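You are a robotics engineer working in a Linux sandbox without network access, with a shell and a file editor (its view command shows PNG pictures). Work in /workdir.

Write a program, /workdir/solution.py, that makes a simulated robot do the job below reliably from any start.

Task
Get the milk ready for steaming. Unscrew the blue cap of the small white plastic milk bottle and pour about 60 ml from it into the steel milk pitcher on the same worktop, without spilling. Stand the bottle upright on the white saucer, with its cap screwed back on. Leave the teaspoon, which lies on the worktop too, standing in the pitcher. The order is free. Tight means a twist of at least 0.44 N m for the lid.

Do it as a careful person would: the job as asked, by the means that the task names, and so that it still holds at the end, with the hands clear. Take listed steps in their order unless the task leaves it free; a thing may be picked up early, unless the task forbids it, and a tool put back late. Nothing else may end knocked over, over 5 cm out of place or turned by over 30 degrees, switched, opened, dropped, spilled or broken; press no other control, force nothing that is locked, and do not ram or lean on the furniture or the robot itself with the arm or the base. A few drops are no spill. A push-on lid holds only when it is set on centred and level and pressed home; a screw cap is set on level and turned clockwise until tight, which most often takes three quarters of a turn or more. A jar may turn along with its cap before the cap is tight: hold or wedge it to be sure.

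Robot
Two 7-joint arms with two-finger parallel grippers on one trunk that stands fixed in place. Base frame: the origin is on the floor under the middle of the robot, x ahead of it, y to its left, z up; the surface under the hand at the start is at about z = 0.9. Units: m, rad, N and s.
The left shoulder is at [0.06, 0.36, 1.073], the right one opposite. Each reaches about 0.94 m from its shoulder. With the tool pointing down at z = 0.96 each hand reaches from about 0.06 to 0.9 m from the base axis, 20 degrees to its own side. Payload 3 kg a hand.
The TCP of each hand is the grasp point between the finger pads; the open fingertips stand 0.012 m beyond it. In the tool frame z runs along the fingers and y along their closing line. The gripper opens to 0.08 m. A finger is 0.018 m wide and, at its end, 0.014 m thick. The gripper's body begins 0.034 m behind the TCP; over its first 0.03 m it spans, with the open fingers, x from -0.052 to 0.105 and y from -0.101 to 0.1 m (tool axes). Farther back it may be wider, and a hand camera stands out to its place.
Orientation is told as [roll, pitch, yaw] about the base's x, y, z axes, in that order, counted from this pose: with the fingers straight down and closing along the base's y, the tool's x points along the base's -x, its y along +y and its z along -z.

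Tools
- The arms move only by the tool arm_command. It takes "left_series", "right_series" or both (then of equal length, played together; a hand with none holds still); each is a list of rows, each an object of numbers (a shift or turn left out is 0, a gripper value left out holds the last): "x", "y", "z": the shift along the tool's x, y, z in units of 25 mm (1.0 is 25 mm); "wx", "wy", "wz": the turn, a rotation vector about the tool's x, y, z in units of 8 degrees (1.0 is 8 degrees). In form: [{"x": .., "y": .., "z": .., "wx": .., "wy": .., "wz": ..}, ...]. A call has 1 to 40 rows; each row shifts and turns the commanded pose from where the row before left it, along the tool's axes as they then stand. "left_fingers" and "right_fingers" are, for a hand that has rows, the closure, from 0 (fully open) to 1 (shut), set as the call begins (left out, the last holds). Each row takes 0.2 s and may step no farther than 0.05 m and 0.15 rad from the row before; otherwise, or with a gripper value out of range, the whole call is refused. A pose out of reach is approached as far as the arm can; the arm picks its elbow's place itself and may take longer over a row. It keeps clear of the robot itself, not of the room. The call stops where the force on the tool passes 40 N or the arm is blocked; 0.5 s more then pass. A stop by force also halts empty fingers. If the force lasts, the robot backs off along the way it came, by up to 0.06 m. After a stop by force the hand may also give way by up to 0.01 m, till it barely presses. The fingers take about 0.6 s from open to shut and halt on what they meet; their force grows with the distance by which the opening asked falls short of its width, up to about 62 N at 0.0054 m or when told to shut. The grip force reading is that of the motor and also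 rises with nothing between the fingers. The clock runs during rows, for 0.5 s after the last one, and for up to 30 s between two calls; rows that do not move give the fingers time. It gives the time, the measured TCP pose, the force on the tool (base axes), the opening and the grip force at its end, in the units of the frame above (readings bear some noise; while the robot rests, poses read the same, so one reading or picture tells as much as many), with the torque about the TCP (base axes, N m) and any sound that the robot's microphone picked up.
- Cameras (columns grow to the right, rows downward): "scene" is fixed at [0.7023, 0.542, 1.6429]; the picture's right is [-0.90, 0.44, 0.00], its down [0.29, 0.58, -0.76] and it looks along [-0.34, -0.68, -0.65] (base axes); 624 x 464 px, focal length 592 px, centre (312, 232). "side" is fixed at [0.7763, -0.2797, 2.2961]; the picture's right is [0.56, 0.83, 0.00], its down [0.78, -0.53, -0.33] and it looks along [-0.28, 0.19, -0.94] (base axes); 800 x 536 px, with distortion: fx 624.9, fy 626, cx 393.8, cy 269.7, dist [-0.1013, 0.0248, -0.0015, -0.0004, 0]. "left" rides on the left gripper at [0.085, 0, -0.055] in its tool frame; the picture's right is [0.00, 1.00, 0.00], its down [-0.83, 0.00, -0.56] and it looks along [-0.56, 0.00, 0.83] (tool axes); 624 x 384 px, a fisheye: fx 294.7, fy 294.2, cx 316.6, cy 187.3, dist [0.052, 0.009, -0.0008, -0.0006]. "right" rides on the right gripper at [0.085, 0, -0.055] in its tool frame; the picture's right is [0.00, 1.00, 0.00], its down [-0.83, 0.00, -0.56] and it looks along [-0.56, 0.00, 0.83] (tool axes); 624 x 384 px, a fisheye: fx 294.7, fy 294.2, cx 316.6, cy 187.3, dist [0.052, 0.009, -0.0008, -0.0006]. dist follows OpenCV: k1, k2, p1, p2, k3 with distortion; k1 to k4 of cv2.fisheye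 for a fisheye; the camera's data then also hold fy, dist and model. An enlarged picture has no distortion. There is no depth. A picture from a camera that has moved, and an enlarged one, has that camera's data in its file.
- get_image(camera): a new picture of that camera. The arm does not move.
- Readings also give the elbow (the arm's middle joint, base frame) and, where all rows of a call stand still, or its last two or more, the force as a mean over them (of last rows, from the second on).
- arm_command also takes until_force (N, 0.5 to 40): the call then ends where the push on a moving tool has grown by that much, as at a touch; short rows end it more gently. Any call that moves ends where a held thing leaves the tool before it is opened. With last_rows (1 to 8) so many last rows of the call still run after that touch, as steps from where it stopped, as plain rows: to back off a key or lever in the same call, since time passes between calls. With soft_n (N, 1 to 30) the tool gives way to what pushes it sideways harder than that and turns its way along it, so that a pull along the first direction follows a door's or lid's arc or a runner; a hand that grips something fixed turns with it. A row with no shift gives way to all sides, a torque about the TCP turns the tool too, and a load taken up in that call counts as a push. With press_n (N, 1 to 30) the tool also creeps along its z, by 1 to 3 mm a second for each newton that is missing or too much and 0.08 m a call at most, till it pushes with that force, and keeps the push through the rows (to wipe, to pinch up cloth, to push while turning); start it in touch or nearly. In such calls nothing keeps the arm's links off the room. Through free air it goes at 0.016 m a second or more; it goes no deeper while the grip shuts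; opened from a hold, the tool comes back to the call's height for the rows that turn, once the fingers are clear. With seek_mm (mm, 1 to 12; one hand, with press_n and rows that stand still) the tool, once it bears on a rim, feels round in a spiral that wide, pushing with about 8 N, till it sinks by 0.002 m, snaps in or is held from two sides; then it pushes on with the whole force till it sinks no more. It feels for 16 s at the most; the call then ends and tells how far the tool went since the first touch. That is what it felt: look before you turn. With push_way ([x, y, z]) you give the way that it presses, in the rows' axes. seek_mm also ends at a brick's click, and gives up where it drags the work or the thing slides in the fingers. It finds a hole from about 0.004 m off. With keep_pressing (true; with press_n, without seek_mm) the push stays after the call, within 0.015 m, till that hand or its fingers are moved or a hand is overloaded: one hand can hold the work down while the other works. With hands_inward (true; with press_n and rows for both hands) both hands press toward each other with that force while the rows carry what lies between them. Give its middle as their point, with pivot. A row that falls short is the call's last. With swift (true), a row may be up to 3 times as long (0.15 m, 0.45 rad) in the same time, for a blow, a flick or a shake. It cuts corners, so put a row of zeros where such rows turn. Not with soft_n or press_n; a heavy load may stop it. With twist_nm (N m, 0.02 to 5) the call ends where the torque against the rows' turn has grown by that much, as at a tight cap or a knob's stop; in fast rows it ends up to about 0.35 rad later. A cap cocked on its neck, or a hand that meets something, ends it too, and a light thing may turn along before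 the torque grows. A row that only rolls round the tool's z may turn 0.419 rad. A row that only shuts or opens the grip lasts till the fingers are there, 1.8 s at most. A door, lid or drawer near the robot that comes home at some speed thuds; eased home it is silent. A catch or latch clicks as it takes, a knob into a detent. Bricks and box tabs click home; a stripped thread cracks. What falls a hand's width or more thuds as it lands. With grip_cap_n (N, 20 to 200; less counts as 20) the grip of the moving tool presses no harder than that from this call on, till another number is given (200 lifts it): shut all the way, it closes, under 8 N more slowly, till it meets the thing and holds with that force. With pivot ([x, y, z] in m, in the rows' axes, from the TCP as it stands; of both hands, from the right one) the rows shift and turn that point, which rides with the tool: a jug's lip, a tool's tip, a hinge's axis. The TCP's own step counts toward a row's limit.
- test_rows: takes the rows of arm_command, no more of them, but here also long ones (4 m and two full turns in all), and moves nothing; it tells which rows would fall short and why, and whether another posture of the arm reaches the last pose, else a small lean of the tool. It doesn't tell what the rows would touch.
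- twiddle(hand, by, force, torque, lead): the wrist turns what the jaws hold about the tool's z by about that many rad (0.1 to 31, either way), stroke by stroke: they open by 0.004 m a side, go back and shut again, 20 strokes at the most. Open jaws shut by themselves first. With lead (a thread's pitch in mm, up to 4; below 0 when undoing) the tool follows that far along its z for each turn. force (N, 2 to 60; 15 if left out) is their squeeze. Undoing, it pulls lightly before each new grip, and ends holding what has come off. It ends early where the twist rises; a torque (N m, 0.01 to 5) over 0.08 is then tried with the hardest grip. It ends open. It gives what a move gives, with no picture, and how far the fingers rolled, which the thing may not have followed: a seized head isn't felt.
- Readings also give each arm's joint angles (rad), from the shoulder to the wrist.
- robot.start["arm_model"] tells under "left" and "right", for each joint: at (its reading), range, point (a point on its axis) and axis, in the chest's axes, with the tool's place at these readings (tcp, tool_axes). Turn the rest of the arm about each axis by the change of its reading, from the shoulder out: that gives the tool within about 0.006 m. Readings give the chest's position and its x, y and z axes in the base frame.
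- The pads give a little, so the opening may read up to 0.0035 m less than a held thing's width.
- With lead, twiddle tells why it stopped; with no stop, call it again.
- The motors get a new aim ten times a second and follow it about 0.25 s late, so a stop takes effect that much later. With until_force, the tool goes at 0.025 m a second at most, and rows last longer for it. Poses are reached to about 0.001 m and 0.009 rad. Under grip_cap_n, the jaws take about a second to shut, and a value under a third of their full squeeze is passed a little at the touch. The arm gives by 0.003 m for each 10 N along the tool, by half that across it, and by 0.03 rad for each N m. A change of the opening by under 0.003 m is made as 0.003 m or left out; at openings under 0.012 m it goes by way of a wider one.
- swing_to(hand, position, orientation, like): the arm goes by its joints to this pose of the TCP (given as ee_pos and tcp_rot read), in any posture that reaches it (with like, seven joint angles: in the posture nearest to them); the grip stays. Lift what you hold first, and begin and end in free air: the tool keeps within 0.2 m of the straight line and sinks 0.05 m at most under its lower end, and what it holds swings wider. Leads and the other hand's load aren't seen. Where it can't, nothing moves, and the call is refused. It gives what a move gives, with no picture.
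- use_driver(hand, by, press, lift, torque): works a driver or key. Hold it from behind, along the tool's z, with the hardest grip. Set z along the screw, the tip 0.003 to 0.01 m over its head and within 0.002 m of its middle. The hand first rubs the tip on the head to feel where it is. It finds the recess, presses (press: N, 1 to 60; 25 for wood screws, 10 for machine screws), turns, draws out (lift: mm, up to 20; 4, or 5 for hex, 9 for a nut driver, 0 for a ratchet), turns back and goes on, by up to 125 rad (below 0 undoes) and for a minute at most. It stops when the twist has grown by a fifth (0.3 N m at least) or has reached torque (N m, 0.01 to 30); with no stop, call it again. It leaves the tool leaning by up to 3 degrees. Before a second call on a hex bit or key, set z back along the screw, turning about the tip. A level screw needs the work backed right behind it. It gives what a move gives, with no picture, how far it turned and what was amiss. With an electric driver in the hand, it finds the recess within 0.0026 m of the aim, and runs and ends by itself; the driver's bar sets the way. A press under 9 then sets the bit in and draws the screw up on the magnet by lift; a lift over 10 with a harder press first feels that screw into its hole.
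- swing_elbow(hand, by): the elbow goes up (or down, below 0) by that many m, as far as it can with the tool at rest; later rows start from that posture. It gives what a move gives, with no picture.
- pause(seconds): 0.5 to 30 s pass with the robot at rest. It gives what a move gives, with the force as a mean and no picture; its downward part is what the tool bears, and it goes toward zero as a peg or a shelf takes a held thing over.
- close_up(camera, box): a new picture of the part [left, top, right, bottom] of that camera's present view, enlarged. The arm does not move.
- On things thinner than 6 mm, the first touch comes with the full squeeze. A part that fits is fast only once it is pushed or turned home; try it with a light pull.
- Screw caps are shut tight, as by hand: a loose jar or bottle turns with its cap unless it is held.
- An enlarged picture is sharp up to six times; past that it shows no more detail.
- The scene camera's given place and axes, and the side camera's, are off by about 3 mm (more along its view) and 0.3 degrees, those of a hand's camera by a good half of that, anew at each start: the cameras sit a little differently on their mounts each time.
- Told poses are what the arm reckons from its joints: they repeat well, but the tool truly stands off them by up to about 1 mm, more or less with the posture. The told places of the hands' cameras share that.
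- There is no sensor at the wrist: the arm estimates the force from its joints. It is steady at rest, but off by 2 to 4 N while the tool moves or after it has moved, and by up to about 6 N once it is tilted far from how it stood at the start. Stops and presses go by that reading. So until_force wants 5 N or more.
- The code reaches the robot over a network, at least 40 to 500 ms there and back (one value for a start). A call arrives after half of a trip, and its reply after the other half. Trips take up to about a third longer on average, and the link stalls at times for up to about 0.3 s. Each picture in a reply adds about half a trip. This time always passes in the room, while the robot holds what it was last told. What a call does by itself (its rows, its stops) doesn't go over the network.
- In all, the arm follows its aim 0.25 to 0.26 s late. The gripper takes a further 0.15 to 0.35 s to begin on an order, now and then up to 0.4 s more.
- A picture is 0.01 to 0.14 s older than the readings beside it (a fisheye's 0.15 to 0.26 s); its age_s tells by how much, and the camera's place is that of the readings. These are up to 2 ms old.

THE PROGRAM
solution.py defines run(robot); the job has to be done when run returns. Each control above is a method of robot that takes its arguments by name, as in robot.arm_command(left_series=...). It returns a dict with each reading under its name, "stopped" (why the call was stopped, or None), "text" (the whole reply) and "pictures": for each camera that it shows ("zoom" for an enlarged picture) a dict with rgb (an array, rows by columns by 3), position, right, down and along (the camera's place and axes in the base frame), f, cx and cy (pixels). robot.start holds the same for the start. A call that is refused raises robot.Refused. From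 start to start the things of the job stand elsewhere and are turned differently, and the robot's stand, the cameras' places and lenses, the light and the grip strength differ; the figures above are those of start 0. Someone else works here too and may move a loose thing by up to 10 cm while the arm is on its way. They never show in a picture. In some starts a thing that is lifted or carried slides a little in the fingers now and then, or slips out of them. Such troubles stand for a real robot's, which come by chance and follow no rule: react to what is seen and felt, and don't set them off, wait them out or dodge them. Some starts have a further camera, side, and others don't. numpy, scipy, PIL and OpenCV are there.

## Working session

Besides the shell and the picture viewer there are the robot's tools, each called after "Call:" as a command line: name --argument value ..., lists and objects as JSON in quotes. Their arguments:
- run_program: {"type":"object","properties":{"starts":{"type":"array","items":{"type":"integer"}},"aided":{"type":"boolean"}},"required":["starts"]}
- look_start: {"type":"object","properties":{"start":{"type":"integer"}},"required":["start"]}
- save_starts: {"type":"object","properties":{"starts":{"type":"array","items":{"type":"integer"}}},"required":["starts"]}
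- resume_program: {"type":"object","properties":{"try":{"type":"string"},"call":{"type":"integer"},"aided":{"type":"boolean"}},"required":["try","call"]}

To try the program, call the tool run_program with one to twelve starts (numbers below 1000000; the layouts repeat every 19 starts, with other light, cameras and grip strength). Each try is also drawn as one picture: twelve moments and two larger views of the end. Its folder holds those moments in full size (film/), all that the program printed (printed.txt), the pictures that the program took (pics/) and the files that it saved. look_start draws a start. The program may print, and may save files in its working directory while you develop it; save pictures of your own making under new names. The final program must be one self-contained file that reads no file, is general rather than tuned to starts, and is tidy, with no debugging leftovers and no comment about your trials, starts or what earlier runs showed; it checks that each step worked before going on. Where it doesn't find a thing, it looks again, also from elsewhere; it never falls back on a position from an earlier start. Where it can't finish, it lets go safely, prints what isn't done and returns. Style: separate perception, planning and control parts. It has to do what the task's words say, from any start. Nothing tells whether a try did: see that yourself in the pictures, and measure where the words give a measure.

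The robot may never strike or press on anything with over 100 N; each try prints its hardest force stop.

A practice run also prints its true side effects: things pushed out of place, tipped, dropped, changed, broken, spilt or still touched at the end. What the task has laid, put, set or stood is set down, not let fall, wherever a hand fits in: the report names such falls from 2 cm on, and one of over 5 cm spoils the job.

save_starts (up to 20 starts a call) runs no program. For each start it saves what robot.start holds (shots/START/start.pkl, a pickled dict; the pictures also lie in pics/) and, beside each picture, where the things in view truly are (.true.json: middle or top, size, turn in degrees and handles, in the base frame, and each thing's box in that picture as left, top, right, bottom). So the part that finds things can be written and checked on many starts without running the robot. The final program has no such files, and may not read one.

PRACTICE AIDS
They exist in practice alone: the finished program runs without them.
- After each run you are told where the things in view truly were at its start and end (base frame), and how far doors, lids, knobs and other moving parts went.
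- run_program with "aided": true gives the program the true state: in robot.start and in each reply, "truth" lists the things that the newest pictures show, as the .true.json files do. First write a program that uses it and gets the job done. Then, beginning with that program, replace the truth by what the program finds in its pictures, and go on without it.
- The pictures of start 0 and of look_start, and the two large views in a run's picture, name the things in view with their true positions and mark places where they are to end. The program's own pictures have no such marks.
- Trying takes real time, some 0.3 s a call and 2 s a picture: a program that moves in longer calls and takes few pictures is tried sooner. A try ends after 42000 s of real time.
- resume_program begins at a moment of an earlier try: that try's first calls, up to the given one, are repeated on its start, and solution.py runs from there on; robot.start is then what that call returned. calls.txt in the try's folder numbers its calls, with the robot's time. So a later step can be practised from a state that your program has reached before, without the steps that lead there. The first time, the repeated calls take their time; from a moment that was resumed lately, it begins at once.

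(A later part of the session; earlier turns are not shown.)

```bash
cd /workdir/dev; cat s_a.py; cat wrap.py; cat sumr.sh; cat x3.py
```

```text
"""Get the milk ready for steaming.

The left hand lifts the bottle by its cap and the right hand takes its body. The left hand unscrews
the cap and watches the level in the pitcher while the right hand pours. The cap is screwed on again,
the bottle is stood on the saucer and the teaspoon is stood in the pitcher.

Parts: geometry, perception (pictures to places), planning (places to poses), control (poses to
motion) and the job, which strings them together. Units are m, rad, N and ml, in the base frame.
"""
import itertools

import cv2
import numpy as np
from scipy.optimize import least_squares
from scipy.spatial.distance import cdist
from scipy.spatial.transform import Rotation

# ======================================================================================= geometry

Y, Z = np.eye(3)[1:]
DOWN = np.diag([-1.0, 1.0, -1.0])
HANDS = ('left', 'right')
TABLE = 0.9
CAMERA = np.array([0.085, 0, -0.055])


def unit(vector):
    return vector / np.linalg.norm(vector)


def level(angle):
    """The horizontal unit vector (or vectors) at this bearing."""
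    return np.stack([np.cos(angle), np.sin(angle), np.zeros_like(angle, dtype=float)], -1)


def bearing(vector):
    return np.arctan2(vector[1], vector[0])


def wrap(angle):
    return (angle + np.pi) % (2 * np.pi) - np.pi


def turn(axis, angle):
    return Rotation.from_rotvec(np.asarray(axis, float) * angle).as_matrix()


def at_height(point, z):
    return np.array([point[0], point[1], z])


def apart(first, second):
    """The distance between two points as seen from above."""
    return np.hypot(first[0] - second[0], first[1] - second[1])


def pose_at(position, heading=0.0, pitch=0.0, roll=0.0):
    """A tool pose as six numbers that can be blended: position, heading and tilt.

    With no tilt the fingers point down and the camera looks along the heading; pitch swings the
    fingers that way too."""
    return np.r_[position, heading, roll, -pitch]


def axes_of(pose):
    return turn(Z, pose[3]) @ turn([pose[4], pose[5], 0], 1.0) @ DOWN


def pose_of(position, axes, heading_near):
    _, _, z, w = Rotation.from_matrix(axes @ DOWN).as_quat()
    heading = heading_near + wrap(2 * np.arctan2(z, w) - heading_near)
    return np.r_[position, heading, Rotation.from_matrix(turn(Z, -heading) @ axes @ DOWN).as_rotvec()[:2]]


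def shifted(pose, shift):
    return pose + np.r_[shift, 0, 0, 0]


def to_base(pose, local):
    return pose[:3] + local @ axes_of(pose).T


def to_tool(pose, point):
    return (point - pose[:3]) @ axes_of(pose)


def steps_between(first, second, stride, swing):
    change = second - first
    angle = abs(change[3]) + np.linalg.norm(change[4:])
    return max(1, int(np.ceil(max(np.linalg.norm(change[:3]) / stride, angle / swing))))


def balls_at(pose, balls):
    """Balls (x, y, z, radius) that ride with the tool, in the base frame."""
    return np.c_[to_base(pose, balls[:, :3]), balls[:, 3]]


def headroom(balls):
    """How far the lowest of the balls is over the worktop."""
    return (balls[:, 2] - balls[:, 3]).min() - TABLE


def other(hand):
    return HANDS[hand == 'left']


def finger_balls(gap):
    return np.array([(0, side * (gap / 2 + out), z, radius) for side in (1, -1)
                     for out, z, radius in ((0.007, 0.004, 0.011), (0.009, -0.008, 0.012),
                                            (0.016, -0.02, 0.012), (0.02, -0.031, 0.012))])


HAND_BALLS = np.array(
    [(0, y, -0.056, 0.025) for y in np.linspace(-0.08, 0.08, 7)]
    + [(0, y, -0.088, 0.033) for y in np.linspace(-0.072, 0.072, 5)]
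    + [(-0.035, 0, -0.07, 0.026), (0.055, 0, -0.09, 0.015), (0.092, 0, -0.066, 0.026),
       (0, 0.06, -0.125, 0.04), (0, -0.06, -0.125, 0.04), (0, 0, -0.14, 0.05), (0, 0, -0.2, 0.055)])
# Balls that cover a forearm: how far back from the wrist, how far out along the wrist's hinge, and radius.
FOREARM_BALLS = np.array([(0.38, 0, 0.065), (0.3, 0, 0.065), (0.23, 0, 0.065), (0.17, 0.05, 0.055), (0.09, 0.08, 0.04),
                          (0, 0.075, 0.06), (0, 0, 0.06)])




# ---------------------------------------------------------------- dev only
import pickle, traceback, time, sys
np.set_printoptions(precision=4, suppress=True, linewidth=220)
LOG = open('log.txt', 'w')
def log(*a): print(*a, file=LOG, flush=True)
TRUTH = {}
class Proxy:
    def __init__(s, r): s.r = r; s.start = r.start; s.Refused = r.Refused; s.n = 0; s.last = r.start; s.shown = {}; s.note(r.start)
    def note(s, o):
        for t in o.get('truth') or []:
            TRUTH[t['name']] = t
            if t['name'] in ('milk bottle', 'lid', 'teaspoon', 'milk pitcher', 'saucer'):
                k = (t['centre'], t['yaw'], t['tilt'])
                if s.shown.get(t['name']) != k: s.shown[t['name']] = k; log('      T', t['name'], *k)
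    def __getattr__(s, name):
        def f(**kw):
            s.n += 1
            fr = [x.name for x in traceback.extract_stack() if x.name in vars(Job)]
            short = {k: (len(v) if k.endswith('series') else np.round(v, 3).tolist() if isinstance(v, float) else v) for k, v in kw.items()}
            try: o = getattr(s.r, name)(**kw)
            except Exception as e: log(s.n, name, short, 'REFUSED', e); raise
            if name == 'test_rows':
                if 'short' in o['text']: log(s.n, 'test', o['text'][:200])
                return o
            if 'left_ee_pos' in o: s.last = o
            l = s.last
            hs = [h for h in HANDS if h + '_series' in kw or kw.get('hand') == h]
            log(s.n, f"t={l['clock']:.1f}", '/'.join(fr[-2:]), name, str(short).replace("'", '').replace('_series', ''), *[f"| {h[0]} {l[h+'_ee_pos']} {l[h+'_tcp_rot']} F{l[h+'_contact_force']} g{l[h+'_finger_gap']} {l[h+'_gripper_force']} el{np.round(l[h+'_elbow'],2).tolist()}" for h in hs], '| STOP ' + str(o['stopped']) if o.get('stopped') else '')
            if name == 'twiddle' or o.get('stopped') or 'sound' in o['text']: log('   ', {k: v for k, v in o.items() if k not in ('text', 'pictures', 'truth', 'clock', 'stopped') and not any(w in k for w in ('chest', 'joint', 'elbow', 'left_', 'right_'))}, [l[h + '_ft_torque'] for h in hs])
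            s.note(o)
            return o
        return f
_seen = Body.seen
def seen(self, picture, hand):
    v = _seen(self, picture, hand); v.n = self.robot.n
    pickle.dump(dict(pic=picture, hand=hand, trim=self.trim[hand], free=np.packbits(v.free), pose={h: self.pose(h) for h in HANDS}, gap={h: self.gap(h) for h in HANDS}, truth={k: t for k, t in TRUTH.items() if k in ('milk bottle', 'lid', 'teaspoon', 'milk pitcher', 'saucer')}, clock=self.readings['clock'], state=self.state(), where=[x.name for x in traceback.extract_stack() if x.name in vars(Job)], places=dict(JOB[0].places), job={k: (set(v) if isinstance(v, set) else list(v) if isinstance(v, list) else v) for k, v in vars(JOB[0]).items() if k in ('in_doubt', 'levels', 'cap_is_tight', 'spoon_grip')}, hold={h: k and (k.name, k.axes, k.origin) for h, k in self.hold.items()}), open(f'v{v.n:03d}.pkl', 'wb'))
    return v
Body.seen = seen
JOB = []
_init = Job.__init__
def init(self, robot): _init(self, robot); JOB.append(self)
Job.__init__ = init
_refine = refine
def refine(name, view, place):
    p, f = _refine(name, view, place)
    if JOB[0].planner.room: log('   refine', name, p, round(f, 2))
    return p, f
_held = locate_held
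def locate_held(name, view, axes, origin, hinge):
    a, o, f = _held(name, view, axes, origin, hinge)
    log('   held', name, 'shift', ((o - origin) * 1e3).round(1), 'swing', round(np.degrees(Rotation.from_matrix(a @ axes.T).as_rotvec() @ hinge), 1), 'at', o, 'fit', round(f, 2)); return a, o, f
_ml = milk_level
def milk_level(*a):
    h, sc = _ml(*a); b = JOB[0].body; log('   level', round(h * 1e3, 1), 'ml', round(milk_below(h), 1), 'score', round(sc, 2), 'tilt', round(np.degrees(np.arccos(b.hold['right'].place(b.pose('right'))[0][2, 2])), 1), 't', b.readings['clock']); return h, sc
_hc = handle_contrast
def handle_contrast(*a):
    c = _hc(*a); log('   contrast', c); return c
_trouble = Trouble.__init__
def trouble(self, *a): _trouble(self, *a); log('   TROUBLE', *a)
Trouble.__init__ = trouble
_choose = Job.choose
def choose(self, *a, **k):
    t = time.time(); o = _choose(self, *a, **k)
    log('   choose', o and (o.hand, o.poses[-1], float(round(o.cost, 2)), len(o.poses)), round(time.time() - t, 1), 's'); return o
Job.choose = choose
_survey = Job.survey
def survey(self, *a):
    _survey(self, *a); log('   survey', self.span, self.places, {h: t * 1e3 for h, t in self.body.trim.items()})
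    r = self.planner.room; pickle.dump(dict(span=self.span, places=dict(r.places), bare=r.bare, open=r.open_space, trim=self.body.trim, start={k: v for k, v in self.body.robot.start.items() if k != 'pictures'}), open('room.pkl', 'wb'))
Job.survey = survey
def resumed(robot, name, call):
    import glob
    P = Proxy(robot); P.n = call; R = pickle.load(open(f'/workdir/runs/{name}/room.pkl', 'rb'))
    st = P.start; P.start = R['start']; job = Job(P); P.start = st; b = job.body; b.readings = st; b.trim = R['trim']
    f = [f for f in sorted(glob.glob(f'/workdir/runs/{name}/v*.pkl')) if int(f[-7:-4]) <= call][-1]; d = pickle.load(open(f, 'rb'))
    job.span = R.get('span', (0.33, 1.05)); vars(job).update(d.get('job', {})); job.places.update(d['places']); job.planner.room = Room(job.places, R['bare'], R['open'])
    for h in HANDS:
        b.heading[h] = d['pose'][h][3]
        if d['hold'][h] and b.gap(h) < 0.075:
            p = d['pose'][h]; n, a, o = d['hold'][h]; b.hold[h] = Hold(n, p, axes_of(p) @ a, to_base(p, o))
    pickle.dump(R, open('room.pkl', 'wb'))
    return job
_run = run
def run(robot):
    try: _run(Proxy(robot))
    except Exception: log(traceback.format_exc()); print(traceback.format_exc()[-300:])
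#!/bin/bash
for d in /workdir/runs/$1_start*; do
 a=$(grep " level" $d/log.txt | awk 'NR==1{f=$4; l0=$2} {l=$4; if(m==""||$6<m)m=$6} END{printf "level0 %s poured %.1f minfit %s n %d", l0, l-f, m, NR}')
 t=$(grep -A1 "twiddle.*by: 14" $d/log.txt | grep "fingers rolled" | sed 's/.*fingers rolled.: \([0-9.]*\).*/\1/' | tr '\n' ' ')
 c=$(grep "   contrast" $d/log.txt | awk '{printf "%.2f ", $2}')
 echo "$(basename $d) $a rolled $t contrast $c troubles $(grep -c TROUBLE $d/log.txt)"
done
def run(robot):
    try:
        t = robot.start['clock']
        name, call = {372: ('017_start54', 187), 311: ('016_start39', 157)}[round(t)]
        job = resumed(robot, name, call)
        job.recover()
        steps = [job.stand_bottle, job.stand_spoon] if name == '016_start39' else [job.stand_spoon]
        for step in steps + [job.let_go]: print(step.__name__, job.attempt(step))
    except Exception: log(traceback.format_exc()); print(traceback.format_exc()[-300:])
```

```bash
cd /workdir/dev; cat s_d.py
```

```text
# ======================================================================================= planning

CAP_GRASP, SAUCER_FLOOR, PITCHER_FLOOR = 0.1535, 0.008, 0.005
CRUISE, CARRY = 1.16, 1.19
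# The height of a hand while the thing in it rests on the worktop.
RESTING = {'bottle': TABLE + CAP_GRASP, 'spoon': TABLE + 0.016}
TARGET_ML = 60
TILTS = np.radians(np.arange(20, 91, 2.5))
NO_LOAD = np.zeros((0, 4))
PARK = {'left': pose_at([0.38, 0.48, 1.4]), 'right': pose_at([0.42, -0.55, 1.37])}
# Where the bottle's lip is while both hands work on it, and the right hand's pose for that.
MEETING = np.array([0.52, 0.0455, 1.242])
STATION = pose_at(MEETING - [0, 0.0055, 0.092], np.pi / 2, np.pi / 2)
# The right hand comes from afar, so that its elbow stays up and its shoulder keeps clear of its stops.
WAY_IN = [pose_at([0.66, -0.2, 1.26], 0.8), shifted(STATION, -0.09 * Y)]
STAND_BY = pose_at([0.52, 0.14, 1.36])
ASIDE = pose_at([0.52, -0.48, 1.38], 1.0, np.pi / 2)
SWEEP = [np.array([x, y, TABLE, 0]) for x in (0.4, 0.62, 0.84) for y in (0.17, -0.05, -0.27)]
SURVEY = [{'left': pose_at([x, 0.12, z], heading, pitch), 'right': pose_at([x, -0.22, z], -heading, pitch)}
          for x, z, heading, pitch in ((0.42, 1.27, 0, -0.35), (0.48, 1.28, 1.0, -0.2), (0.56, 1.24, 0, -0.25),
                                       (0.64, 1.25, -1.4, -0.3), (0.72, 1.19, 0, 0))]
# Pinches of the spoon: how far from its middle, then the hand's heading, pitch, roll and skew in degrees.
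# To stand the spoon, the hand has to lean well back over its end; to carry it, any pinch will do. A spoon that
# lies almost out of reach is taken by its nearer end.
PINCHES = {'square': ([-0.032], [180], [-35, -42, -28], [0], [0]),
           'stand': ([-0.032], [180], [-35, -42, -28], [0], [0, 12, -12, 24, -24]),
           'carry': ([-0.02, -0.005, 0.01], [0, 180], [0, 15, -15, 30, -30, 42, -42], [0, 10, -10, 20, -20],
                     [0, 20, -20, 40, -40]),
           'reach': ([-0.06, -0.05, -0.035, 0.045, 0.056], [0, 180], [35, 42, 48, -35, -42], [0, 5, -5],
                     [0, 20, -20, 40, -40])}
# For each thing held over the pitcher: the sides (in degrees) and distances from which the other hand may watch.
LOOKOUTS = {'body': (range(-105, 106, 15), (0.27, 0.32)), 'spoon': (range(-180, 180, 15), (0.3, 0.4, 0.5))}
BOTTLE_BALLS = [(-0.006, 0.025), (-0.022, 0.028), (-0.05, 0.039), (-0.075, 0.039), (-0.1, 0.039), (-0.128, 0.045)]
LOAD_BALLS = {'bottle': BOTTLE_BALLS, 'body': BOTTLE_BALLS, 'cap': [(-0.008, 0.024)],
              'spoon': [(0.013, 0.015), (0.03, 0.015), (0.05, 0.007), (0.065, 0.007), (0.08, 0.007)]}


class Hold:
    """How a hand holds the bottle (by its cap), the bottle's body, the cap or the spoon.

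    Each has its z axis up when it is upright, and its origin at the cap's top, the bottle's lip or
    the spoon's tip."""

    def __init__(self, name, pose, axes, origin):
        self.name, self.axes, self.origin = name, axes_of(pose).T @ axes, to_tool(pose, origin)
        self.balls = np.array([np.r_[self.origin + z * self.axes[:, 2], radius] for z, radius in LOAD_BALLS[name]])

    def place(self, pose):
        """The thing's axes and origin with the hand at this pose."""
        return axes_of(pose) @ self.axes, to_base(pose, self.origin)

    def pose_for(self, origin, heading, tilt=0.0, spin=0.0):
        """The hand's pose that puts the thing there, with its top tilted toward the heading."""
        axes = turn(Z, heading) @ turn(Y, tilt) @ turn(Z, spin) @ self.axes.T
        return pose_of(origin - axes @ self.origin, axes, heading)


BODY_HOLD = Hold('body', STATION, turn(Z, np.pi / 2), MEETING)


def cylinders_of(name, place):
    """Upright cylinders (x, y, radius, top) that cover a thing."""
    parts = {'bottle': [(0, 0.037, 0.125), (0, 0.023, CAP_TOP)],
             'lying bottle': [(along, 0.04, 2 * BOTTLE_RADIUS) for along in (-0.05, -0.005, 0.04)],
             'saucer': [(0, SAUCER_RADIUS, 0.018)],
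             'cap': [(0, CAP_RADIUS, CAP_HEIGHT)],
             'pitcher': [(0, 0.042, 0.05), (0, 0.035, RIM_HEIGHT), (0.028, 0.012, RIM_HEIGHT),
                         (-0.046, 0.011, 0.095), (-0.066, 0.011, 0.09)],
             'spoon': [(along, 0.016, 0.014) for along in np.linspace(-0.056, 0.056, 5)]}[name]
    return [np.r_[(place[:3] + along * level(place[3]))[:2], radius, place[2] + top]
            for along, radius, top in parts]


class Room:
    """What is known of the worktop: where the things on it are, and how much room there is."""

    def __init__(self, places, bare, open_space):
        self.places, self.bare, self.open_space = places, bare, open_space

    def clearance(self, balls, ignore=()):
        """The least distance from the balls to the things."""
        x, y, radius, top = np.array([part for name, place in self.places.items() if name not in ignore
                                      for part in cylinders_of(name, place)] + [(0, 0, 0, 0)]).T
        sideways = np.maximum(np.hypot(balls[:, :1] - x, balls[:, 1:2] - y) - radius, 0)
        return (np.hypot(sideways, np.maximum(balls[:, 2:3] - top, 0)) - balls[:, 3:]).min()

    def crowding(self, balls):
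        """A cost for coming near the clutter, whose height isn't known."""
        gap = self.open_space[WORKTOP.cells(balls)] - balls[:, 3]
        low = np.clip((1.26 - (balls[:, 2] - balls[:, 3])) / 0.12, 0, 1)
        return 12 * np.max(low * np.clip(1 - gap / 0.07, 0, None) ** 2)

    def hazard(self, balls):
        """How many times worse a fall of these balls would be than one onto open worktop."""
        return np.interp(self.clearance(balls * [1, 1, 0, 1]), [0.01, 0.08], [4, 1])

    def free_spots(self, radius):
        """Bare spots in front of the robot with this much room around them."""
        spots = np.array(list(itertools.product(np.arange(0.42, 0.71, 0.04), np.arange(-0.24, 0.17, 0.04), [TABLE])))
        return [spot for spot in spots if self.bare[WORKTOP.cells(spot)] > radius
                and self.clearance(np.r_[spot, radius][None]) > 0]


class Arm:
    """The kinematics of one arm, which follows a path with as little motion of its joints as it can."""

    def __init__(self, start, hand):
        model, chest = start['arm_model'][hand], np.array(start['chest axes']).T
        self.at = np.array(model['at'])
        self.low, self.high = np.array(model['range']).T
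        self.points = np.array(model['point']) @ chest.T + start['chest position']
        self.spindles = np.array([unit(chest @ axis) for axis in model['axis']])
        self.tcp = chest @ model['tcp'] + start['chest position']
        self.axes = Rotation.from_matrix(chest @ np.array(model['tool_axes']).T).as_matrix()
        self.shoulder = self.points[0]
        self.side = 1 if hand == 'left' else -1

    def forward(self, joints):
        turns = Rotation.from_rotvec(self.spindles * (joints - self.at)[:, None]).as_matrix()
        rotation, offset, points, spindles = np.eye(3), np.zeros(3), np.empty((7, 3)), np.empty((7, 3))
        for i in range(7):
            points[i], spindles[i] = rotation @ self.points[i] + offset, rotation @ self.spindles[i]
            rotation = rotation @ turns[i]
            offset = points[i] - rotation @ self.points[i]
        return rotation @ self.tcp + offset, rotation @ self.axes, points, spindles

    def inverse(self, pose, joints):
        """The joints near these that reach the pose; None if there are none."""
        goal = axes_of(pose)
        for _ in range(12):
            tcp, axes, points, spindles = self.forward(joints)
            error = np.r_[pose[:3] - tcp, 0.3 * Rotation.from_matrix(goal @ axes.T).as_rotvec()]
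            if np.linalg.norm(error) < 0.001:
                return joints
            jacobian = np.vstack([np.cross(spindles, tcp - points).T, 0.3 * spindles.T])
            step = jacobian.T @ np.linalg.solve(jacobian @ jacobian.T + 2e-4 * np.eye(6), error)
            joints = np.clip(joints + step * min(1, 0.4 / np.abs(step).max()), self.low + 0.05, self.high - 0.05)
        return None

    def forearm(self, joints):
        """Balls that cover the arm from the elbow to the wrist."""
        _, _, points, spindles = self.forward(joints)
        back, out, radius = FOREARM_BALLS.T[..., None]
        return np.hstack([points[5] + self.side * (back * spindles[4] - out * spindles[5]), radius])

    def elbow_sag(self, joints):
        """How much higher the elbow could be with the hand where it is."""
        elbow, wrist = self.forward(joints)[2][[3, 5]] - self.shoulder
        axis = unit(wrist)
        out = elbow - (elbow @ axis) * axis
        return np.linalg.norm(out) * np.hypot(*axis[:2]) - out[2]

    def trace(self, joints, poses):
        """How strained the arm gets along these poses, and balls that cover its forearm on the way."""
        strain, balls = 0, []
        for pose in poses:
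            joints = self.inverse(pose, joints)
            if joints is None:
                return None
            margin = min((joints - self.low).min(), (self.high - joints).min(), joints[3] - 0.4, abs(joints[5]) + 0.2)
            strain = max(strain, 3 * max(0, 1 - margin / 0.4) ** 2)
            balls.append(self.forearm(joints))
        return strain, np.vstack(balls)

    def wound(self, pose):
        """The same pose, with its heading counted so that the wrist can turn to it."""
        middle = bearing(pose[:3] - self.shoulder) - self.side * np.pi / 4
        return np.r_[pose[:3], middle + wrap(pose[3] - middle), pose[4:]]

    def stretch(self, pose):
        along = axes_of(pose)[:, 2]
        way = pose[:3] - 0.207 * along - self.shoulder
        return np.linalg.norm(way - 0.088 * unit(way - (way @ along) * along))

    def drawn_in(self, pose):
        """The pose, moved toward the shoulder as far as it takes to reach it with ease."""
        while self.stretch(pose) > 0.7 and apart(pose, self.shoulder) > 0.3:
            pose = shifted(pose, 0.005 * level(bearing(self.shoulder - pose[:3])))
        return pose

    def route(self, start, goal, height):
        """Poses that lead from one pose to another: up to this height, across and down."""
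        if apart(start, goal) < 0.03 and np.abs(goal - start)[3:].max() < 0.3:
            return [goal]
        ends = [self.drawn_in(np.r_[at_height(pose, max(pose[2], height)), pose[3:]]) for pose in (start, goal)]
        return [ends[0]] * int(start[2] < height - 0.01) + [ends[1]] * int(goal[2] < height - 0.01) + [goal]


def densely(poses, stride=0.04, swing=0.2):
    return [poses[0]] + [pose for first, second in zip(poses, poses[1:])
                         for pose in np.linspace(first, second, steps_between(first, second, stride, swing) + 1)[1:]]


def without_repeats(poses):
    """The poses, less those that hardly differ from the next."""
    return [first for first, second in zip(poses, poses[1:])
            if np.abs((second - first) * [1, 1, 1, 0.1, 0.1, 0.1]).max() > 0.006] + poses[-1:]


class Option:
    """One way to do a step: the poses that a hand goes through, and what speaks against it."""

    def __init__(self, hand, poses, cost, load=NO_LOAD, gap=0.08, ignore=(), height=CRUISE, **details):
        self.hand, self.poses, self.cost = hand, poses, cost
        self.load, self.gap, self.ignore, self.height = load, gap, ignore, height
        self.route = None
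        self.__dict__.update(details)

    def balls(self, poses):
        own = np.vstack([HAND_BALLS, NO_LOAD if self.gap is None else finger_balls(self.gap), self.load])
        return np.vstack([balls_at(pose, own) for pose in poses])

    def follow(self, before, after):
        """Carries the poses along with a thing that has moved from one place to another."""
        swing = wrap(after[3] - before[3])
        self.poses = [np.r_[after[:3] + turn(Z, swing) @ (pose[:3] - before[:3]), pose[3] + swing, pose[4:]]
                      for pose in self.poses]

    def adapt(self, before, after):
        """Changes the poses so that a thing that has slid from one hold to another still gets there."""
        for i, pose in enumerate(self.poses):
            axes, origin = before.place(pose)
            self.poses[i] = pose_of(origin - axes @ after.axes.T @ after.origin, axes @ after.axes.T, pose[3])


def least_gap(first, second):
    return (cdist(first[:, :3], second[:, :3]) - first[:, 3:] - second[:, 3]).min(initial=np.inf)


class Planner:
    """Lists the ways to do each step, and ranks them."""

    def __init__(self, start):
        self.arms = {hand: Arm(start, hand) for hand in HANDS}
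        self.room, self.used_lookouts = None, []

    def rough_cost(self, option, avoid):
        """The cost of an option as far as the hand's own poses tell it; infinite if it can't be done."""
        arm = self.arms[option.hand]
        if max(arm.stretch(pose) for pose in option.poses) > 0.716:
            return np.inf
        balls = option.balls(densely(option.poses, 0.025))
        gap = min(self.room.clearance(balls, option.ignore), least_gap(balls, avoid) - 0.025)
        return option.cost + 6 * max(0, 1 - gap / 0.025) ** 2 + self.room.crowding(balls) if gap > 0.002 else np.inf

    def rank(self, options, state, avoid, enough=12):
        """The options that the arms can carry out from their present (pose, joints), best first.

        `avoid` holds, for each hand, the balls that it has to keep clear of."""
        rough = [(self.rough_cost(option, avoid[option.hand]), option) for option in options]
        ranked = []
        for least, option in sorted(rough, key=lambda entry: entry[0]):
            if least == np.inf or len(ranked) >= enough and least > min(each.cost for each in ranked):
                break
            arm, (pose, joints) = self.arms[option.hand], state[option.hand]
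            if np.abs(option.poses[0] - pose)[3] > 0.01:
                unwind = arm.wound(option.poses[0]) - option.poses[0]
                option.poses = [each + unwind for each in option.poses]
            option.route = arm.route(pose, option.poses[0], option.height)
            path = densely([pose] + option.route + option.poses[1:])[1:]
            traced = arm.trace(joints, path)
            if traced is not None:
                strain, forearm = traced
                balls, others = np.vstack([option.balls(path), forearm]), avoid[option.hand]
                gap = min(self.room.clearance(forearm), headroom(forearm))
                if least_gap(balls, others) > 0.01 and least_gap(forearm, others) > 0.03 and gap > 0.01:
                    option.cost = least + 0.5 * self.room.crowding(balls) + strain + 8 * max(0, 1 - gap / 0.05) ** 2
                    ranked.append(option)
        return sorted(ranked, key=lambda option: option.cost)

    def facing(self, hand, point):
        return bearing(point[:3] - self.arms[hand].shoulder)

    def swept(self, option, joints, hold):
        """Balls that cover an arm and what it holds during an option."""
        traced = self.arms[option.hand].trace(joints, densely(option.poses))
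        return np.vstack([option.balls(option.poses), *(balls_at(pose, hold.balls) for pose in option.poses),
                          traced[1] + [0, 0, 0, 0.012] if traced else NO_LOAD])

    def carries(self, option, start, hold):
        """Routes to an option's first pose, the better the less harm a fall of the held thing could do.

        They lead across to a turning point, up or down there, and on."""
        goal, floor, routes = option.poses[0], RESTING[hold.name], [option.route]
        side = level(bearing(goal - start) + np.pi / 2)
        for lift, share, bow in itertools.product((0.028, 0.045, 0.13), (0, 0.25, 0.5, 0.75, 1), (0, 0.12, -0.12)):
            first, last = [np.r_[at_height(pose, max(pose[2], floor + lift)), pose[3:]] for pose in (start, goal)]
            via = shifted(start + share * (goal - start), bow * side)
            turning = [np.r_[at_height(via, end[2]), via[3], end[4:]] for end in (first, last)]
            routes.append([first, *turning, last, goal])
        for poses in map(without_repeats, routes):
            path = densely([start] + poses)
            risk = sum(np.linalg.norm((two - one)[:3]) * (one[2] + two[2] - 2 * floor)
                       * self.room.hazard(balls_at((one + two) / 2, hold.balls)) for one, two in zip(path, path[1:]))
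            yield Option(option.hand, poses, 40 * risk + 0.1 * len(poses), hold.balls, 2 * CAP_RADIUS, ['saucer'])

    def viewpoints(self, hand, place, load, attempt):
        """Poses from which a hand looks down at a place, from elsewhere at each attempt."""
        height = 1.2 + 0.07 * (attempt // 3)
        back, aside = ((0, 0), (0.03, 0.1), (0.03, -0.1), (0.12, 0), (-0.06, -0.1), (-0.06, 0.1))[attempt]
        for swing in np.radians([0, 30, -30, 60, -60]):
            heading = self.facing(hand, place) + swing
            position = at_height(place, height) + aside * level(heading + np.pi / 2) - back * level(heading)
            yield Option(hand, [self.arms[hand].drawn_in(pose_at(position, heading))], abs(swing), load,
                         ignore=list(self.room.places), height=height)

    def lookouts(self, option, hold):
        """Poses, not used before, from which the other hand sees into the pitcher during an option."""
        pitcher, (sides, reaches) = self.room.places['pitcher'], LOOKOUTS[hold.name]
        blockers = np.vstack([balls_at(pose, HAND_BALLS) for pose in option.poses[:2]] + self.used_lookouts)
        for side, slope, reach in itertools.product(np.radians(sides), np.radians([52, 60]), reaches):
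            way = level(option.heading + side)
            eye = pitcher[:3] + 0.07 * Z + reach * (np.cos(slope) * way + np.sin(slope) * Z)
            if least_gap(np.linspace(np.r_[eye, 0], np.r_[pitcher[:3] + RIM_HEIGHT * Z, 0.02], 12), blockers) > 0:
                pose = pose_at(np.zeros(3), bearing(-way), np.radians(68) - slope)
                spout = max(0, 1 - abs(wrap(bearing(-way) - pitcher[3])) / 1.0)
                cost = abs(abs(side) - 1.1) + spout + 4 * slope + 5 * reach
                yield Option(other(option.hand), [shifted(pose, eye - to_base(pose, CAMERA))], cost,
                             gap=2 * CAP_RADIUS, height=1.28, eye=np.r_[eye, 0.03])

    # ---- the bottle, by its cap

    def cap_pitch(self, hand, *places):
        """The least pitch of the hand with which it reaches the cap at all these places, or None."""
        for pitch in 0, 0.25, 0.5:
            poses = [pose_at(at_height(place, place[2] + CAP_GRASP + 0.03), self.facing(hand, place), pitch)
                     for place in places]
            if max(self.arms[hand].stretch(pose) for pose in poses) < 0.707:
                return pitch
        return None

    def cap_grasps(self, hand, name, onward):
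        """Grasps from above of the cap, which lies loose or sits on the bottle."""
        place = self.room.places[name]
        height, pitch = {'bottle': (CAP_GRASP, self.cap_pitch(hand, place, *onward) or 0), 'cap': (0.0135, 0)}[name]
        for swing in np.radians([0, 25, -25, 50, -50, 80, -80, 110, -110]):
            grasp = pose_at(place[:3] + height * Z, self.facing(hand, place) + swing, pitch)
            hover = self.arms[hand].drawn_in(shifted(grasp, 0.09 * Z))
            yield Option(hand, [hover, shifted(grasp, 0.03 * Z), grasp], abs(swing), gap=0.07, ignore=[name])

    def offering(self, hold):
        """The way for the left hand to hold the bottle out to the right one."""
        pose = hold.pose_for(MEETING + (CAP_TOP - BOTTLE_HEIGHT) * Z, -np.pi / 2)
        return Option('left', [pose], 0, hold.balls, 2 * CAP_RADIUS, height=pose[2])

    def body_grasps(self):
        """Grasps from above, with the right hand, of the bottle that has fallen over."""
        place = self.room.places['lying bottle']
        lip = place[:3] + (BOTTLE_HEIGHT - CAP_TOP / 2) * level(place[3]) + BOTTLE_RADIUS * Z
        for spin in np.radians([0, 15, -15, 30, -30]):
            grasp = BODY_HOLD.pose_for(lip, place[3], np.pi / 2, spin)
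            back = -axes_of(grasp)[:, 2]
            hover = self.arms['right'].drawn_in(shifted(grasp, 0.07 * back + 0.12 * Z))
            yield Option('right', [hover, shifted(grasp, 0.07 * back), grasp], 3 * abs(spin), ignore=['lying bottle'])

    def settings(self, hand, hold, spots):
        """Ways to put what a hand holds down on one of the (spot, cost)."""
        height, tilt, swings = {'bottle': (CAP_TOP, 0, 60), 'cap': (CAP_HEIGHT, 0, 60),
                                'spoon': (SPOON_TIP[2], np.pi / 2, 180)}[hold.name]
        for (spot, cost), swing in itertools.product(spots, np.radians(np.arange(-swings, swings + 1, 30))):
            heading = self.facing(hand, spot) + swing
            place = np.r_[spot, heading + np.pi]
            end = hold.pose_for(spot + height * Z - SPOON_TIP[0] * np.sin(tilt) * level(heading), heading, tilt)
            hover = self.arms[hand].drawn_in(shifted(end, 0.035 * Z))
            total = cost + 0.5 * abs(wrap(end[3] - self.facing(hand, spot)))
            if hold.name == 'spoon':
                total += min(self.rough_cost(grasp, NO_LOAD) for grasp in self.spoon_grasps(place, 'square'))
            yield Option(hand, [hover, shifted(end, 0.018 * Z), end], total, hold.balls, 2 * CAP_RADIUS,
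                         ['saucer'] * bool(spot[2] > TABLE), CARRY, place=place)

    def relay_spots(self, radius, goal):
        """Roomy spots that both hands reach, the nearer to a goal the better."""
        spots = [(spot, 8 * apart(spot, goal) + 20 * max(0, 0.14 - self.room.clearance(np.r_[spot, 0][None])))
                 for spot in self.room.free_spots(radius)
                 if all(self.cap_pitch(hand, spot) == 0 for hand in HANDS)]
        return sorted(spots, key=lambda entry: entry[1])[:12]

    # ---- pouring

    def pour_pose(self, hold, heading, tilt):
        """The pose that tilts the bottle so far, with its lip as low over the pitcher as is safe."""
        pitcher = self.room.places['pitcher']
        ahead, _, up = (turn(Z, heading) @ turn(Y, tilt)).T
        mouth = pitcher[:3] + RIM_HEIGHT * Z - 0.013 * level(heading) - LIP_RADIUS * ahead
        walls = [ring(wall_radius(z) + 0.001, z) for z in np.arange(0.03, RIM_HEIGHT, 0.005)]
        handle = [(-x, y, 0.094) for x in np.arange(0.03, 0.078, 0.004) for y in (-0.008, 0, 0.008)]
        surface = pitcher[:3] + np.vstack(walls + [rim(-np.pi, np.pi, 120), handle]) @ turn(Z, pitcher[3]).T
        for rise in np.arange(0.016, 0.2, 0.001):
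            way = surface - mouth - rise * Z
            height = way @ up + BOTTLE_HEIGHT
            radial = np.linalg.norm(np.cross(way, up), axis=1) - np.interp(height, *BOTTLE_PROFILE)
            beyond = np.maximum(-height, height - BOTTLE_HEIGHT)
            if np.hypot(np.maximum(radial, 0), np.maximum(beyond, 0)).min() > 0.006:
                break
        return hold.pose_for(mouth + rise * Z, heading, tilt), rise

    def pours(self, hold, joints):
        """Ways to pour, from one side of the pitcher after another, that leave room for the left hand to watch."""
        pitcher = self.room.places['pitcher']
        for swing in np.radians(np.arange(10, 121, 10)):
            heading = self.facing('right', pitcher) + swing
            poses, rises = zip(*[self.pour_pose(hold, heading, tilt) for tilt in np.radians([20, 40, 60, 85])])
            entry = hold.pose_for(at_height(hold.place(poses[0])[1], MEETING[2] - 0.02), heading, 0.15)
            stretch = max(self.arms['right'].stretch(pose) for pose in poses)
            cost = abs(swing - 1.0) + 200 * rises[2] + 20 * max(0, stretch - 0.55)
            pour = Option('right', [entry, *poses], cost, gap=0.072, ignore=['spoon'], height=entry[2], heading=heading)
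            swept = self.swept(pour, joints, hold)
            pour.cost += max(7, min([np.inf] + [self.rough_cost(each, swept) for each in self.lookouts(pour, hold)]))
            yield pour

    # ---- the spoon

    def spoon_grasps(self, spoon, kind):
        """Pinches of a spoon that lies at this place."""
        for hand, along, *angles in itertools.product(HANDS, *PINCHES[kind]):
            flip, pitch, roll, skew = np.radians(angles)
            gap = (0.046 if along > 0.03 else 0.022) + 0.03 * abs(np.tan(skew))
            grasp = pose_at(np.zeros(3), spoon[3] + flip + skew, pitch, roll)
            corners = itertools.product((-0.009, 0.009), (-gap / 2 - 0.014, gap / 2 + 0.014), [0.012])
            lift = 0.001 - to_base(grasp, np.array(list(corners)))[:, 2].min()
            pinch = to_base(grasp, np.array([0.009 * np.sign(pitch), 0, 0.012]))
            if pinch[2] + lift > max(spoon_height(along) - 0.002, 0.0011):
                continue
            middle = spoon[:3] + along * level(spoon[3])
            grasp = shifted(grasp, middle - at_height(pinch, -lift))
            if headroom(balls_at(grasp, HAND_BALLS)) < 0.002:
                continue
            tip = middle + (SPOON_TIP[0] - along) * level(spoon[3] + skew) + SPOON_TIP[2] * Z
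            hold = Hold('spoon', grasp, turn(Z, spoon[3] + skew + np.pi) @ turn(Y, np.pi / 2), tip)
            hover = self.arms[hand].drawn_in(shifted(grasp, 0.14 * Z))
            cost = 8 * abs(skew) + 6 * abs(roll) + 2 * abs(angles[1] - PINCHES[kind][2][0]) / 57 + 10 * abs(along)
            swept = hold.balls[:2] * [1, 1, 1, 0.6] if skew else NO_LOAD
            yield Option(hand, [hover, shifted(grasp, 0.025 * Z), grasp], cost, swept, gap, ['spoon'], hold=hold)

    def spoon_standings(self, hand, hold):
        """Ways to stand the held spoon on the pitcher's floor, leaning a little."""
        pitcher = self.room.places['pitcher']
        for swing in np.radians(np.arange(-180, 180, 20)):
            heading = self.facing(hand, pitcher) + swing
            end = hold.pose_for(pitcher[:3] + PITCHER_FLOOR * Z - 0.02 * level(heading), heading, np.radians(9))
            up = hold.place(end)[0][:, 2]
            yield Option(hand, [shifted(end, 0.125 * up), shifted(end, 0.015 * up), end], 0.3 * abs(swing),
                         gap=None, height=1.21, heading=heading)


def bottle_capacity(tilt):
    """The ml that stay in the bottle at this tilt."""
    heights = np.linspace(0, BOTTLE_HEIGHT, 200)
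    radius = np.interp(heights, *BOTTLE_PROFILE) - 0.001
    cut = np.clip(((heights - BOTTLE_HEIGHT) / np.tan(tilt) + radius[-1]) / radius, -1, 1)
    return np.mean(radius ** 2 * (np.arccos(cut) - cut * np.sqrt(1 - cut ** 2))) * BOTTLE_HEIGHT * 1e6


class Dosing:
    """Steers the bottle's tilt so that the flow eases off as the pitcher fills."""

    def __init__(self, tilt, clock, poured):
        self.capacities = np.array([bottle_capacity(each) for each in TILTS])
        self.tilt, self.clock, self.poured = tilt, clock, poured

    def update(self, clock, poured):
        """Takes a new reading and sets the next tilt. If the target will be met before the next
        reading, tells in how many seconds the bottle has to start tilting back."""
        cycle, gain = clock - self.clock, max(poured - self.poured, 0)
        self.clock, self.poured = clock, poured
        flow, missing = gain / cycle, TARGET_ML - poured
        wait = missing / max(flow, 0.1) - 0.15 * cycle
        if wait < cycle:
            return max(wait, 0)
        wanted = np.clip(missing / (2.5 * cycle), 2, 8)
        capacity = np.interp(self.tilt, TILTS, self.capacities) - np.clip(gain + 2.5 * (wanted - flow), -5, 20)
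        self.tilt = min(np.interp(-capacity, -self.capacities, TILTS), self.tilt + np.radians(8))
        return None
```

```bash
cd /workdir/runs; ls | tail -30; grep -n "screw_cap_on\|shut_on_top\|held\|fingers rolled" 021_start115/log.txt | cut -c1-260 | tail -40
```

```text
017_start56
017_start57
017_start58
017_start66
018_start54
019_start39
020_start100
020_start101
020_start102
020_start103
020_start104
020_start105
020_start106
020_start107
020_start108
020_start109
020_start110
020_start111
021_start112
021_start113
021_start114
021_start115
021_start116
021_start117
021_start118
021_start2001
021_start2002
021_start2003
021_start2004
021_start2005
40:   held bottle shift [0.7 2.8 1.5] swing 1.1 at [ 0.4826 -0.1479  1.0857] fit 0.57
43:39 t=71.6 hand_over/go arm_command {left: 23} | l [0.509, -0.0026, 1.0984] [0.005, -0.005, -1.405] F[0.0, 1.2, 0.9] g0.0173 0.0 el[0.14, 0.3, 1.38] | STOP stopped in row 11 (left hand): the held thing left the tool; the commanded pose is now the measured on
44:    {'heard': 'thud', 'stopped in row 11 (left hand)': 'the held thing left the tool; the commanded pose is now the measured one'} [[0.01, 0.04, 0.07]]
45:   TROUBLE the left hand did not get where it was sent (stopped in row 11 (left hand): the held thing left the tool; the commanded pose is now the measured one)
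117:   held bottle shift [ 1.4  5.4 -1.3] swing -0.1 at [0.521  0.0501 1.2407] fit 0.46
118:   held body shift [ 1.4  5.5 -4.3] swing -0.1 at [0.521  0.0501 1.2377] fit 0.46
120:94 t=158.3 shut_on_top/take arm_command {left: 9, left_fingers: 1.0, grip_cap_n: 45} | l [0.5202, 0.0502, 1.2383] [-0.004, 0.002, -1.569] F[-0.5, 2.2, 1.4] g0.0405 42.5 el[0.13, 0.32, 1.39] 
121:95 t=158.3 shut_on_top/measure get_image {camera: left} 
122:96 t=158.3 shut_on_top/measure close_up {camera: left, box: [201, 178, 430, 384]} 
123:   held bottle shift [ 2.1 -2.1 -1.2] swing -1.5 at [0.5223 0.0481 1.2396] fit 0.42
124:97 t=181.8 take_cap/unscrew twiddle {hand: left, by: -12.0, force: 45, torque: 2.0, lead: -3} | l [0.5208, 0.0504, 1.2473] [-0.005, 0.007, 1.039] F[0.0, 1.0, -0.2] g0.0405 41.9 el[0.12, 0.32, 1.39] | STOP it has come off its thread and is still held
125:    {'fingers rolled': -5.76, 'strokes': 3} [[-0.1, 0.02, 0.02]]
130:   held body shift [-0.1  1.7 -1.2] swing 0.5 at [0.5211 0.0529 1.2372] fit 0.6
133:   held cap shift [ 1.   0.4 -0.2] swing -0.3 at [0.5414 0.0464 1.3348] fit 0.61
198:   held body shift [ 0.   2.1 -8. ] swing -0.6 at [0.5199 0.0483 1.2338] fit 0.62
201:   held cap shift [-0.2  0.4  0.1] swing 0.0 at [0.5409 0.0461 1.3345] fit 0.62
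204:   held body shift [ 0.  -0.1  0.1] swing -0.2 at [0.5199 0.0482 1.2339] fit 0.61
207:   held cap shift [ 0.  -0.1 -0. ] swing 0.0 at [0.5409 0.046  1.3345] fit 0.62
208:157 t=247.6 close_bottle/screw_cap_on arm_command {left: 9} | l [0.5194, 0.0482, 1.254] [0.0, 0.005, 0.0] F[-0.2, 0.8, 0.9] g0.0405 41.9 el[0.13, 0.31, 1.39] 
209:158 t=250.1 close_bottle/screw_cap_on arm_command {until_force: 6.0, left: 13} | l [0.5199, 0.0472, 1.2406] [-0.007, 0.012, 0.0] F[1.1, 1.2, 2.4] g0.0405 41.7 el[0.13, 0.31, 1.39] | STOP stopped in row 10 (left hand): the force on the tool changed by as mu
211:159 t=303.1 close_bottle/screw_cap_on twiddle {hand: left, by: 14.0, force: 30, torque: 0.65, lead: 3} | l [0.5194, 0.0487, 1.2393] [-0.012, 0.01, -1.333] F[0.3, -0.5, 0.9] g0.0619 0.0 el[0.13, 0.31, 1.39] | STOP the twist at the wrist rose to the torque a
212:    {'fingers rolled': 11.519, 'strokes': 6} [[0.0, -0.01, 0.16]]
213:160 t=306.3 shut_on_top/take arm_command {left: 9, left_fingers: 1.0, grip_cap_n: 45} | l [0.5195, 0.0487, 1.2393] [-0.012, 0.01, -1.333] F[-0.1, -0.5, 0.9] g0.0397 42.7 el[0.13, 0.31, 1.39] 
214:161 t=306.3 shut_on_top/measure get_image {camera: left} 
215:162 t=306.3 shut_on_top/measure close_up {camera: left, box: [202, 178, 431, 384]} 
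216:   held bottle shift [  1.6   0.2 -12.6] swing -3.0 at [0.5211 0.0489 1.2292] fit 0.44
217:163 t=308.2 close_bottle/screw_cap_on arm_command {until_force: 8.0, left: 8} | l [0.5196, 0.0489, 1.2418] [-0.011, 0.01, -1.333] F[0.5, 0.0, -2.0] g0.0397 42.8 el[0.13, 0.31, 1.39] | STOP stopped in row 5 (left hand): the force on the tool changed by as m
219:164 t=309.4 close_bottle/screw_cap_on arm_command {left: 3} | l [0.5195, 0.0488, 1.2411] [-0.011, 0.009, -1.333] F[0.7, 1.6, 4.2] g0.0397 43.0 el[0.13, 0.31, 1.39] 
229:   held bottle shift [-0.2  0.1  1.7] swing 2.9 at [ 0.5   -0.16   1.094] fit 0.51
256:   held bottle shift [-1.5  0.1  0.7] swing -1.1 at [ 0.4988 -0.162   1.0843] fit 0.52
262:   held bottle shift [ 0.1 -0.6 -0.1] swing -0.1 at [ 0.6829 -0.2155  1.0997] fit 0.51
```

```bash
cd /workdir/runs; for d in 020_* 021_*; do echo "$d: $(awk '/twiddle.*by: 14/{f=1} f&&/held bottle/{print; exit}' $d/log.txt | cut -c1-120)  rolled $(grep -A1 'twiddle.*by: 14' $d/log.txt | grep 'fingers rolled' | sed 's/.*fingers rolled.: \([0-9.]*\).*/\1/' | tr '\n' ' ')"; done
```

```text
020_start100:    held bottle shift [ 3.5 -1.1 -0.5] swing 0.5 at [0.5218 0.0442 1.2419] fit 0.59  rolled 4.346 
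020_start101:    held bottle shift [ 2.6 -1.2 -0.7] swing 0.8 at [0.5212 0.0422 1.2426] fit 0.54  rolled 4.451 
020_start102:    held bottle shift [2.5 0.4 0.6] swing 0.6 at [0.5221 0.043  1.2421] fit 0.6  rolled 4.346 
020_start103:    held bottle shift [ 1.6 -0.3  0.7] swing 0.9 at [0.5207 0.044  1.243 ] fit 0.5  rolled 4.869 
020_start104:    held bottle shift [ 1.2  1.6 -0.8] swing 0.6 at [0.5212 0.0441 1.2432] fit 0.54  rolled 4.346 
020_start105:    held bottle shift [ 2.  -0.5  0.5] swing 0.7 at [0.5212 0.0438 1.2429] fit 0.56  rolled 4.346 
020_start106:    held bottle shift [1.8 0.7 0.5] swing 0.8 at [0.5226 0.0451 1.2404] fit 0.55  rolled 4.346 
020_start107:    held bottle shift [ 1.6 -0.4  1.4] swing 0.7 at [0.521  0.0433 1.2429] fit 0.51  rolled 4.346 
020_start108:    held bottle shift [ 3.4 -1.9 -4.7] swing 2.1 at [0.5214 0.0448 1.2413] fit 0.52  rolled 4.451 
020_start109:    held bottle shift [ 3.4 -2.9 -0.9] swing 3.4 at [0.523  0.0403 1.2398] fit 0.5  rolled 4.887 
020_start110:    held bottle shift [1.3 1.3 1.6] swing 0.5 at [0.5203 0.0454 1.2419] fit 0.52  rolled 4.346 
020_start111:    held bottle shift [ 0.2 -0.2 -2.6] swing 0.7 at [0.5208 0.0437 1.241 ] fit 0.48  rolled 5.219 
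021_start112:    held bottle shift [0.3 1.9 1.4] swing 0.4 at [0.5193 0.0467 1.2426] fit 0.6  rolled 4.346 
021_start113:    held bottle shift [0.  1.2 0.7] swing 2.0 at [0.5205 0.0465 1.2427] fit 0.44  rolled 4.346 
021_start114:    held bottle shift [2.8 0.6 0.7] swing 0.6 at [0.5208 0.0447 1.2429] fit 0.58  rolled 4.346 
021_start115:    held bottle shift [  1.6   0.2 -12.6] swing -3.0 at [0.5211 0.0489 1.2292] fit 0.44  rolled 11.519 
021_start116:    held bottle shift [ 2.4 -0.4 -1. ] swing 0.6 at [0.521  0.0441 1.2432] fit 0.58  rolled 4.346 
021_start117:    held bottle shift [ 4.3 -2.3 -1.2] swing 1.6 at [0.5222 0.0427 1.2435] fit 0.49  rolled 4.765 
021_start118:    held bottle shift [ 2.4  0.3 -3.2] swing 0.1 at [0.5212 0.0446 1.2428] fit 0.56  rolled 4.451 
021_start2001:    held bottle shift [ 2.3 -0.  -1.6] swing 0.4 at [0.5216 0.0445 1.2425] fit 0.56  rolled 4.52 
021_start2002:    held bottle shift [ 2.  -1.4 -0.1] swing 1.1 at [0.5211 0.0437 1.2445] fit 0.59  rolled 4.346 
021_start2003:    held bottle shift [1.1 1.2 2. ] swing 0.0 at [0.5201 0.0457 1.2424] fit 0.58  rolled 4.346 
021_start2004:    held bottle shift [ 1.3  0.1 -0.6] swing 0.0 at [0.5215 0.0439 1.2414] fit 0.44  rolled 4.782 
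021_start2005:    held bottle shift [0.4 0.6 0.6] swing 0.7 at [0.521  0.0439 1.2439] fit 0.56  rolled 4.346 
```

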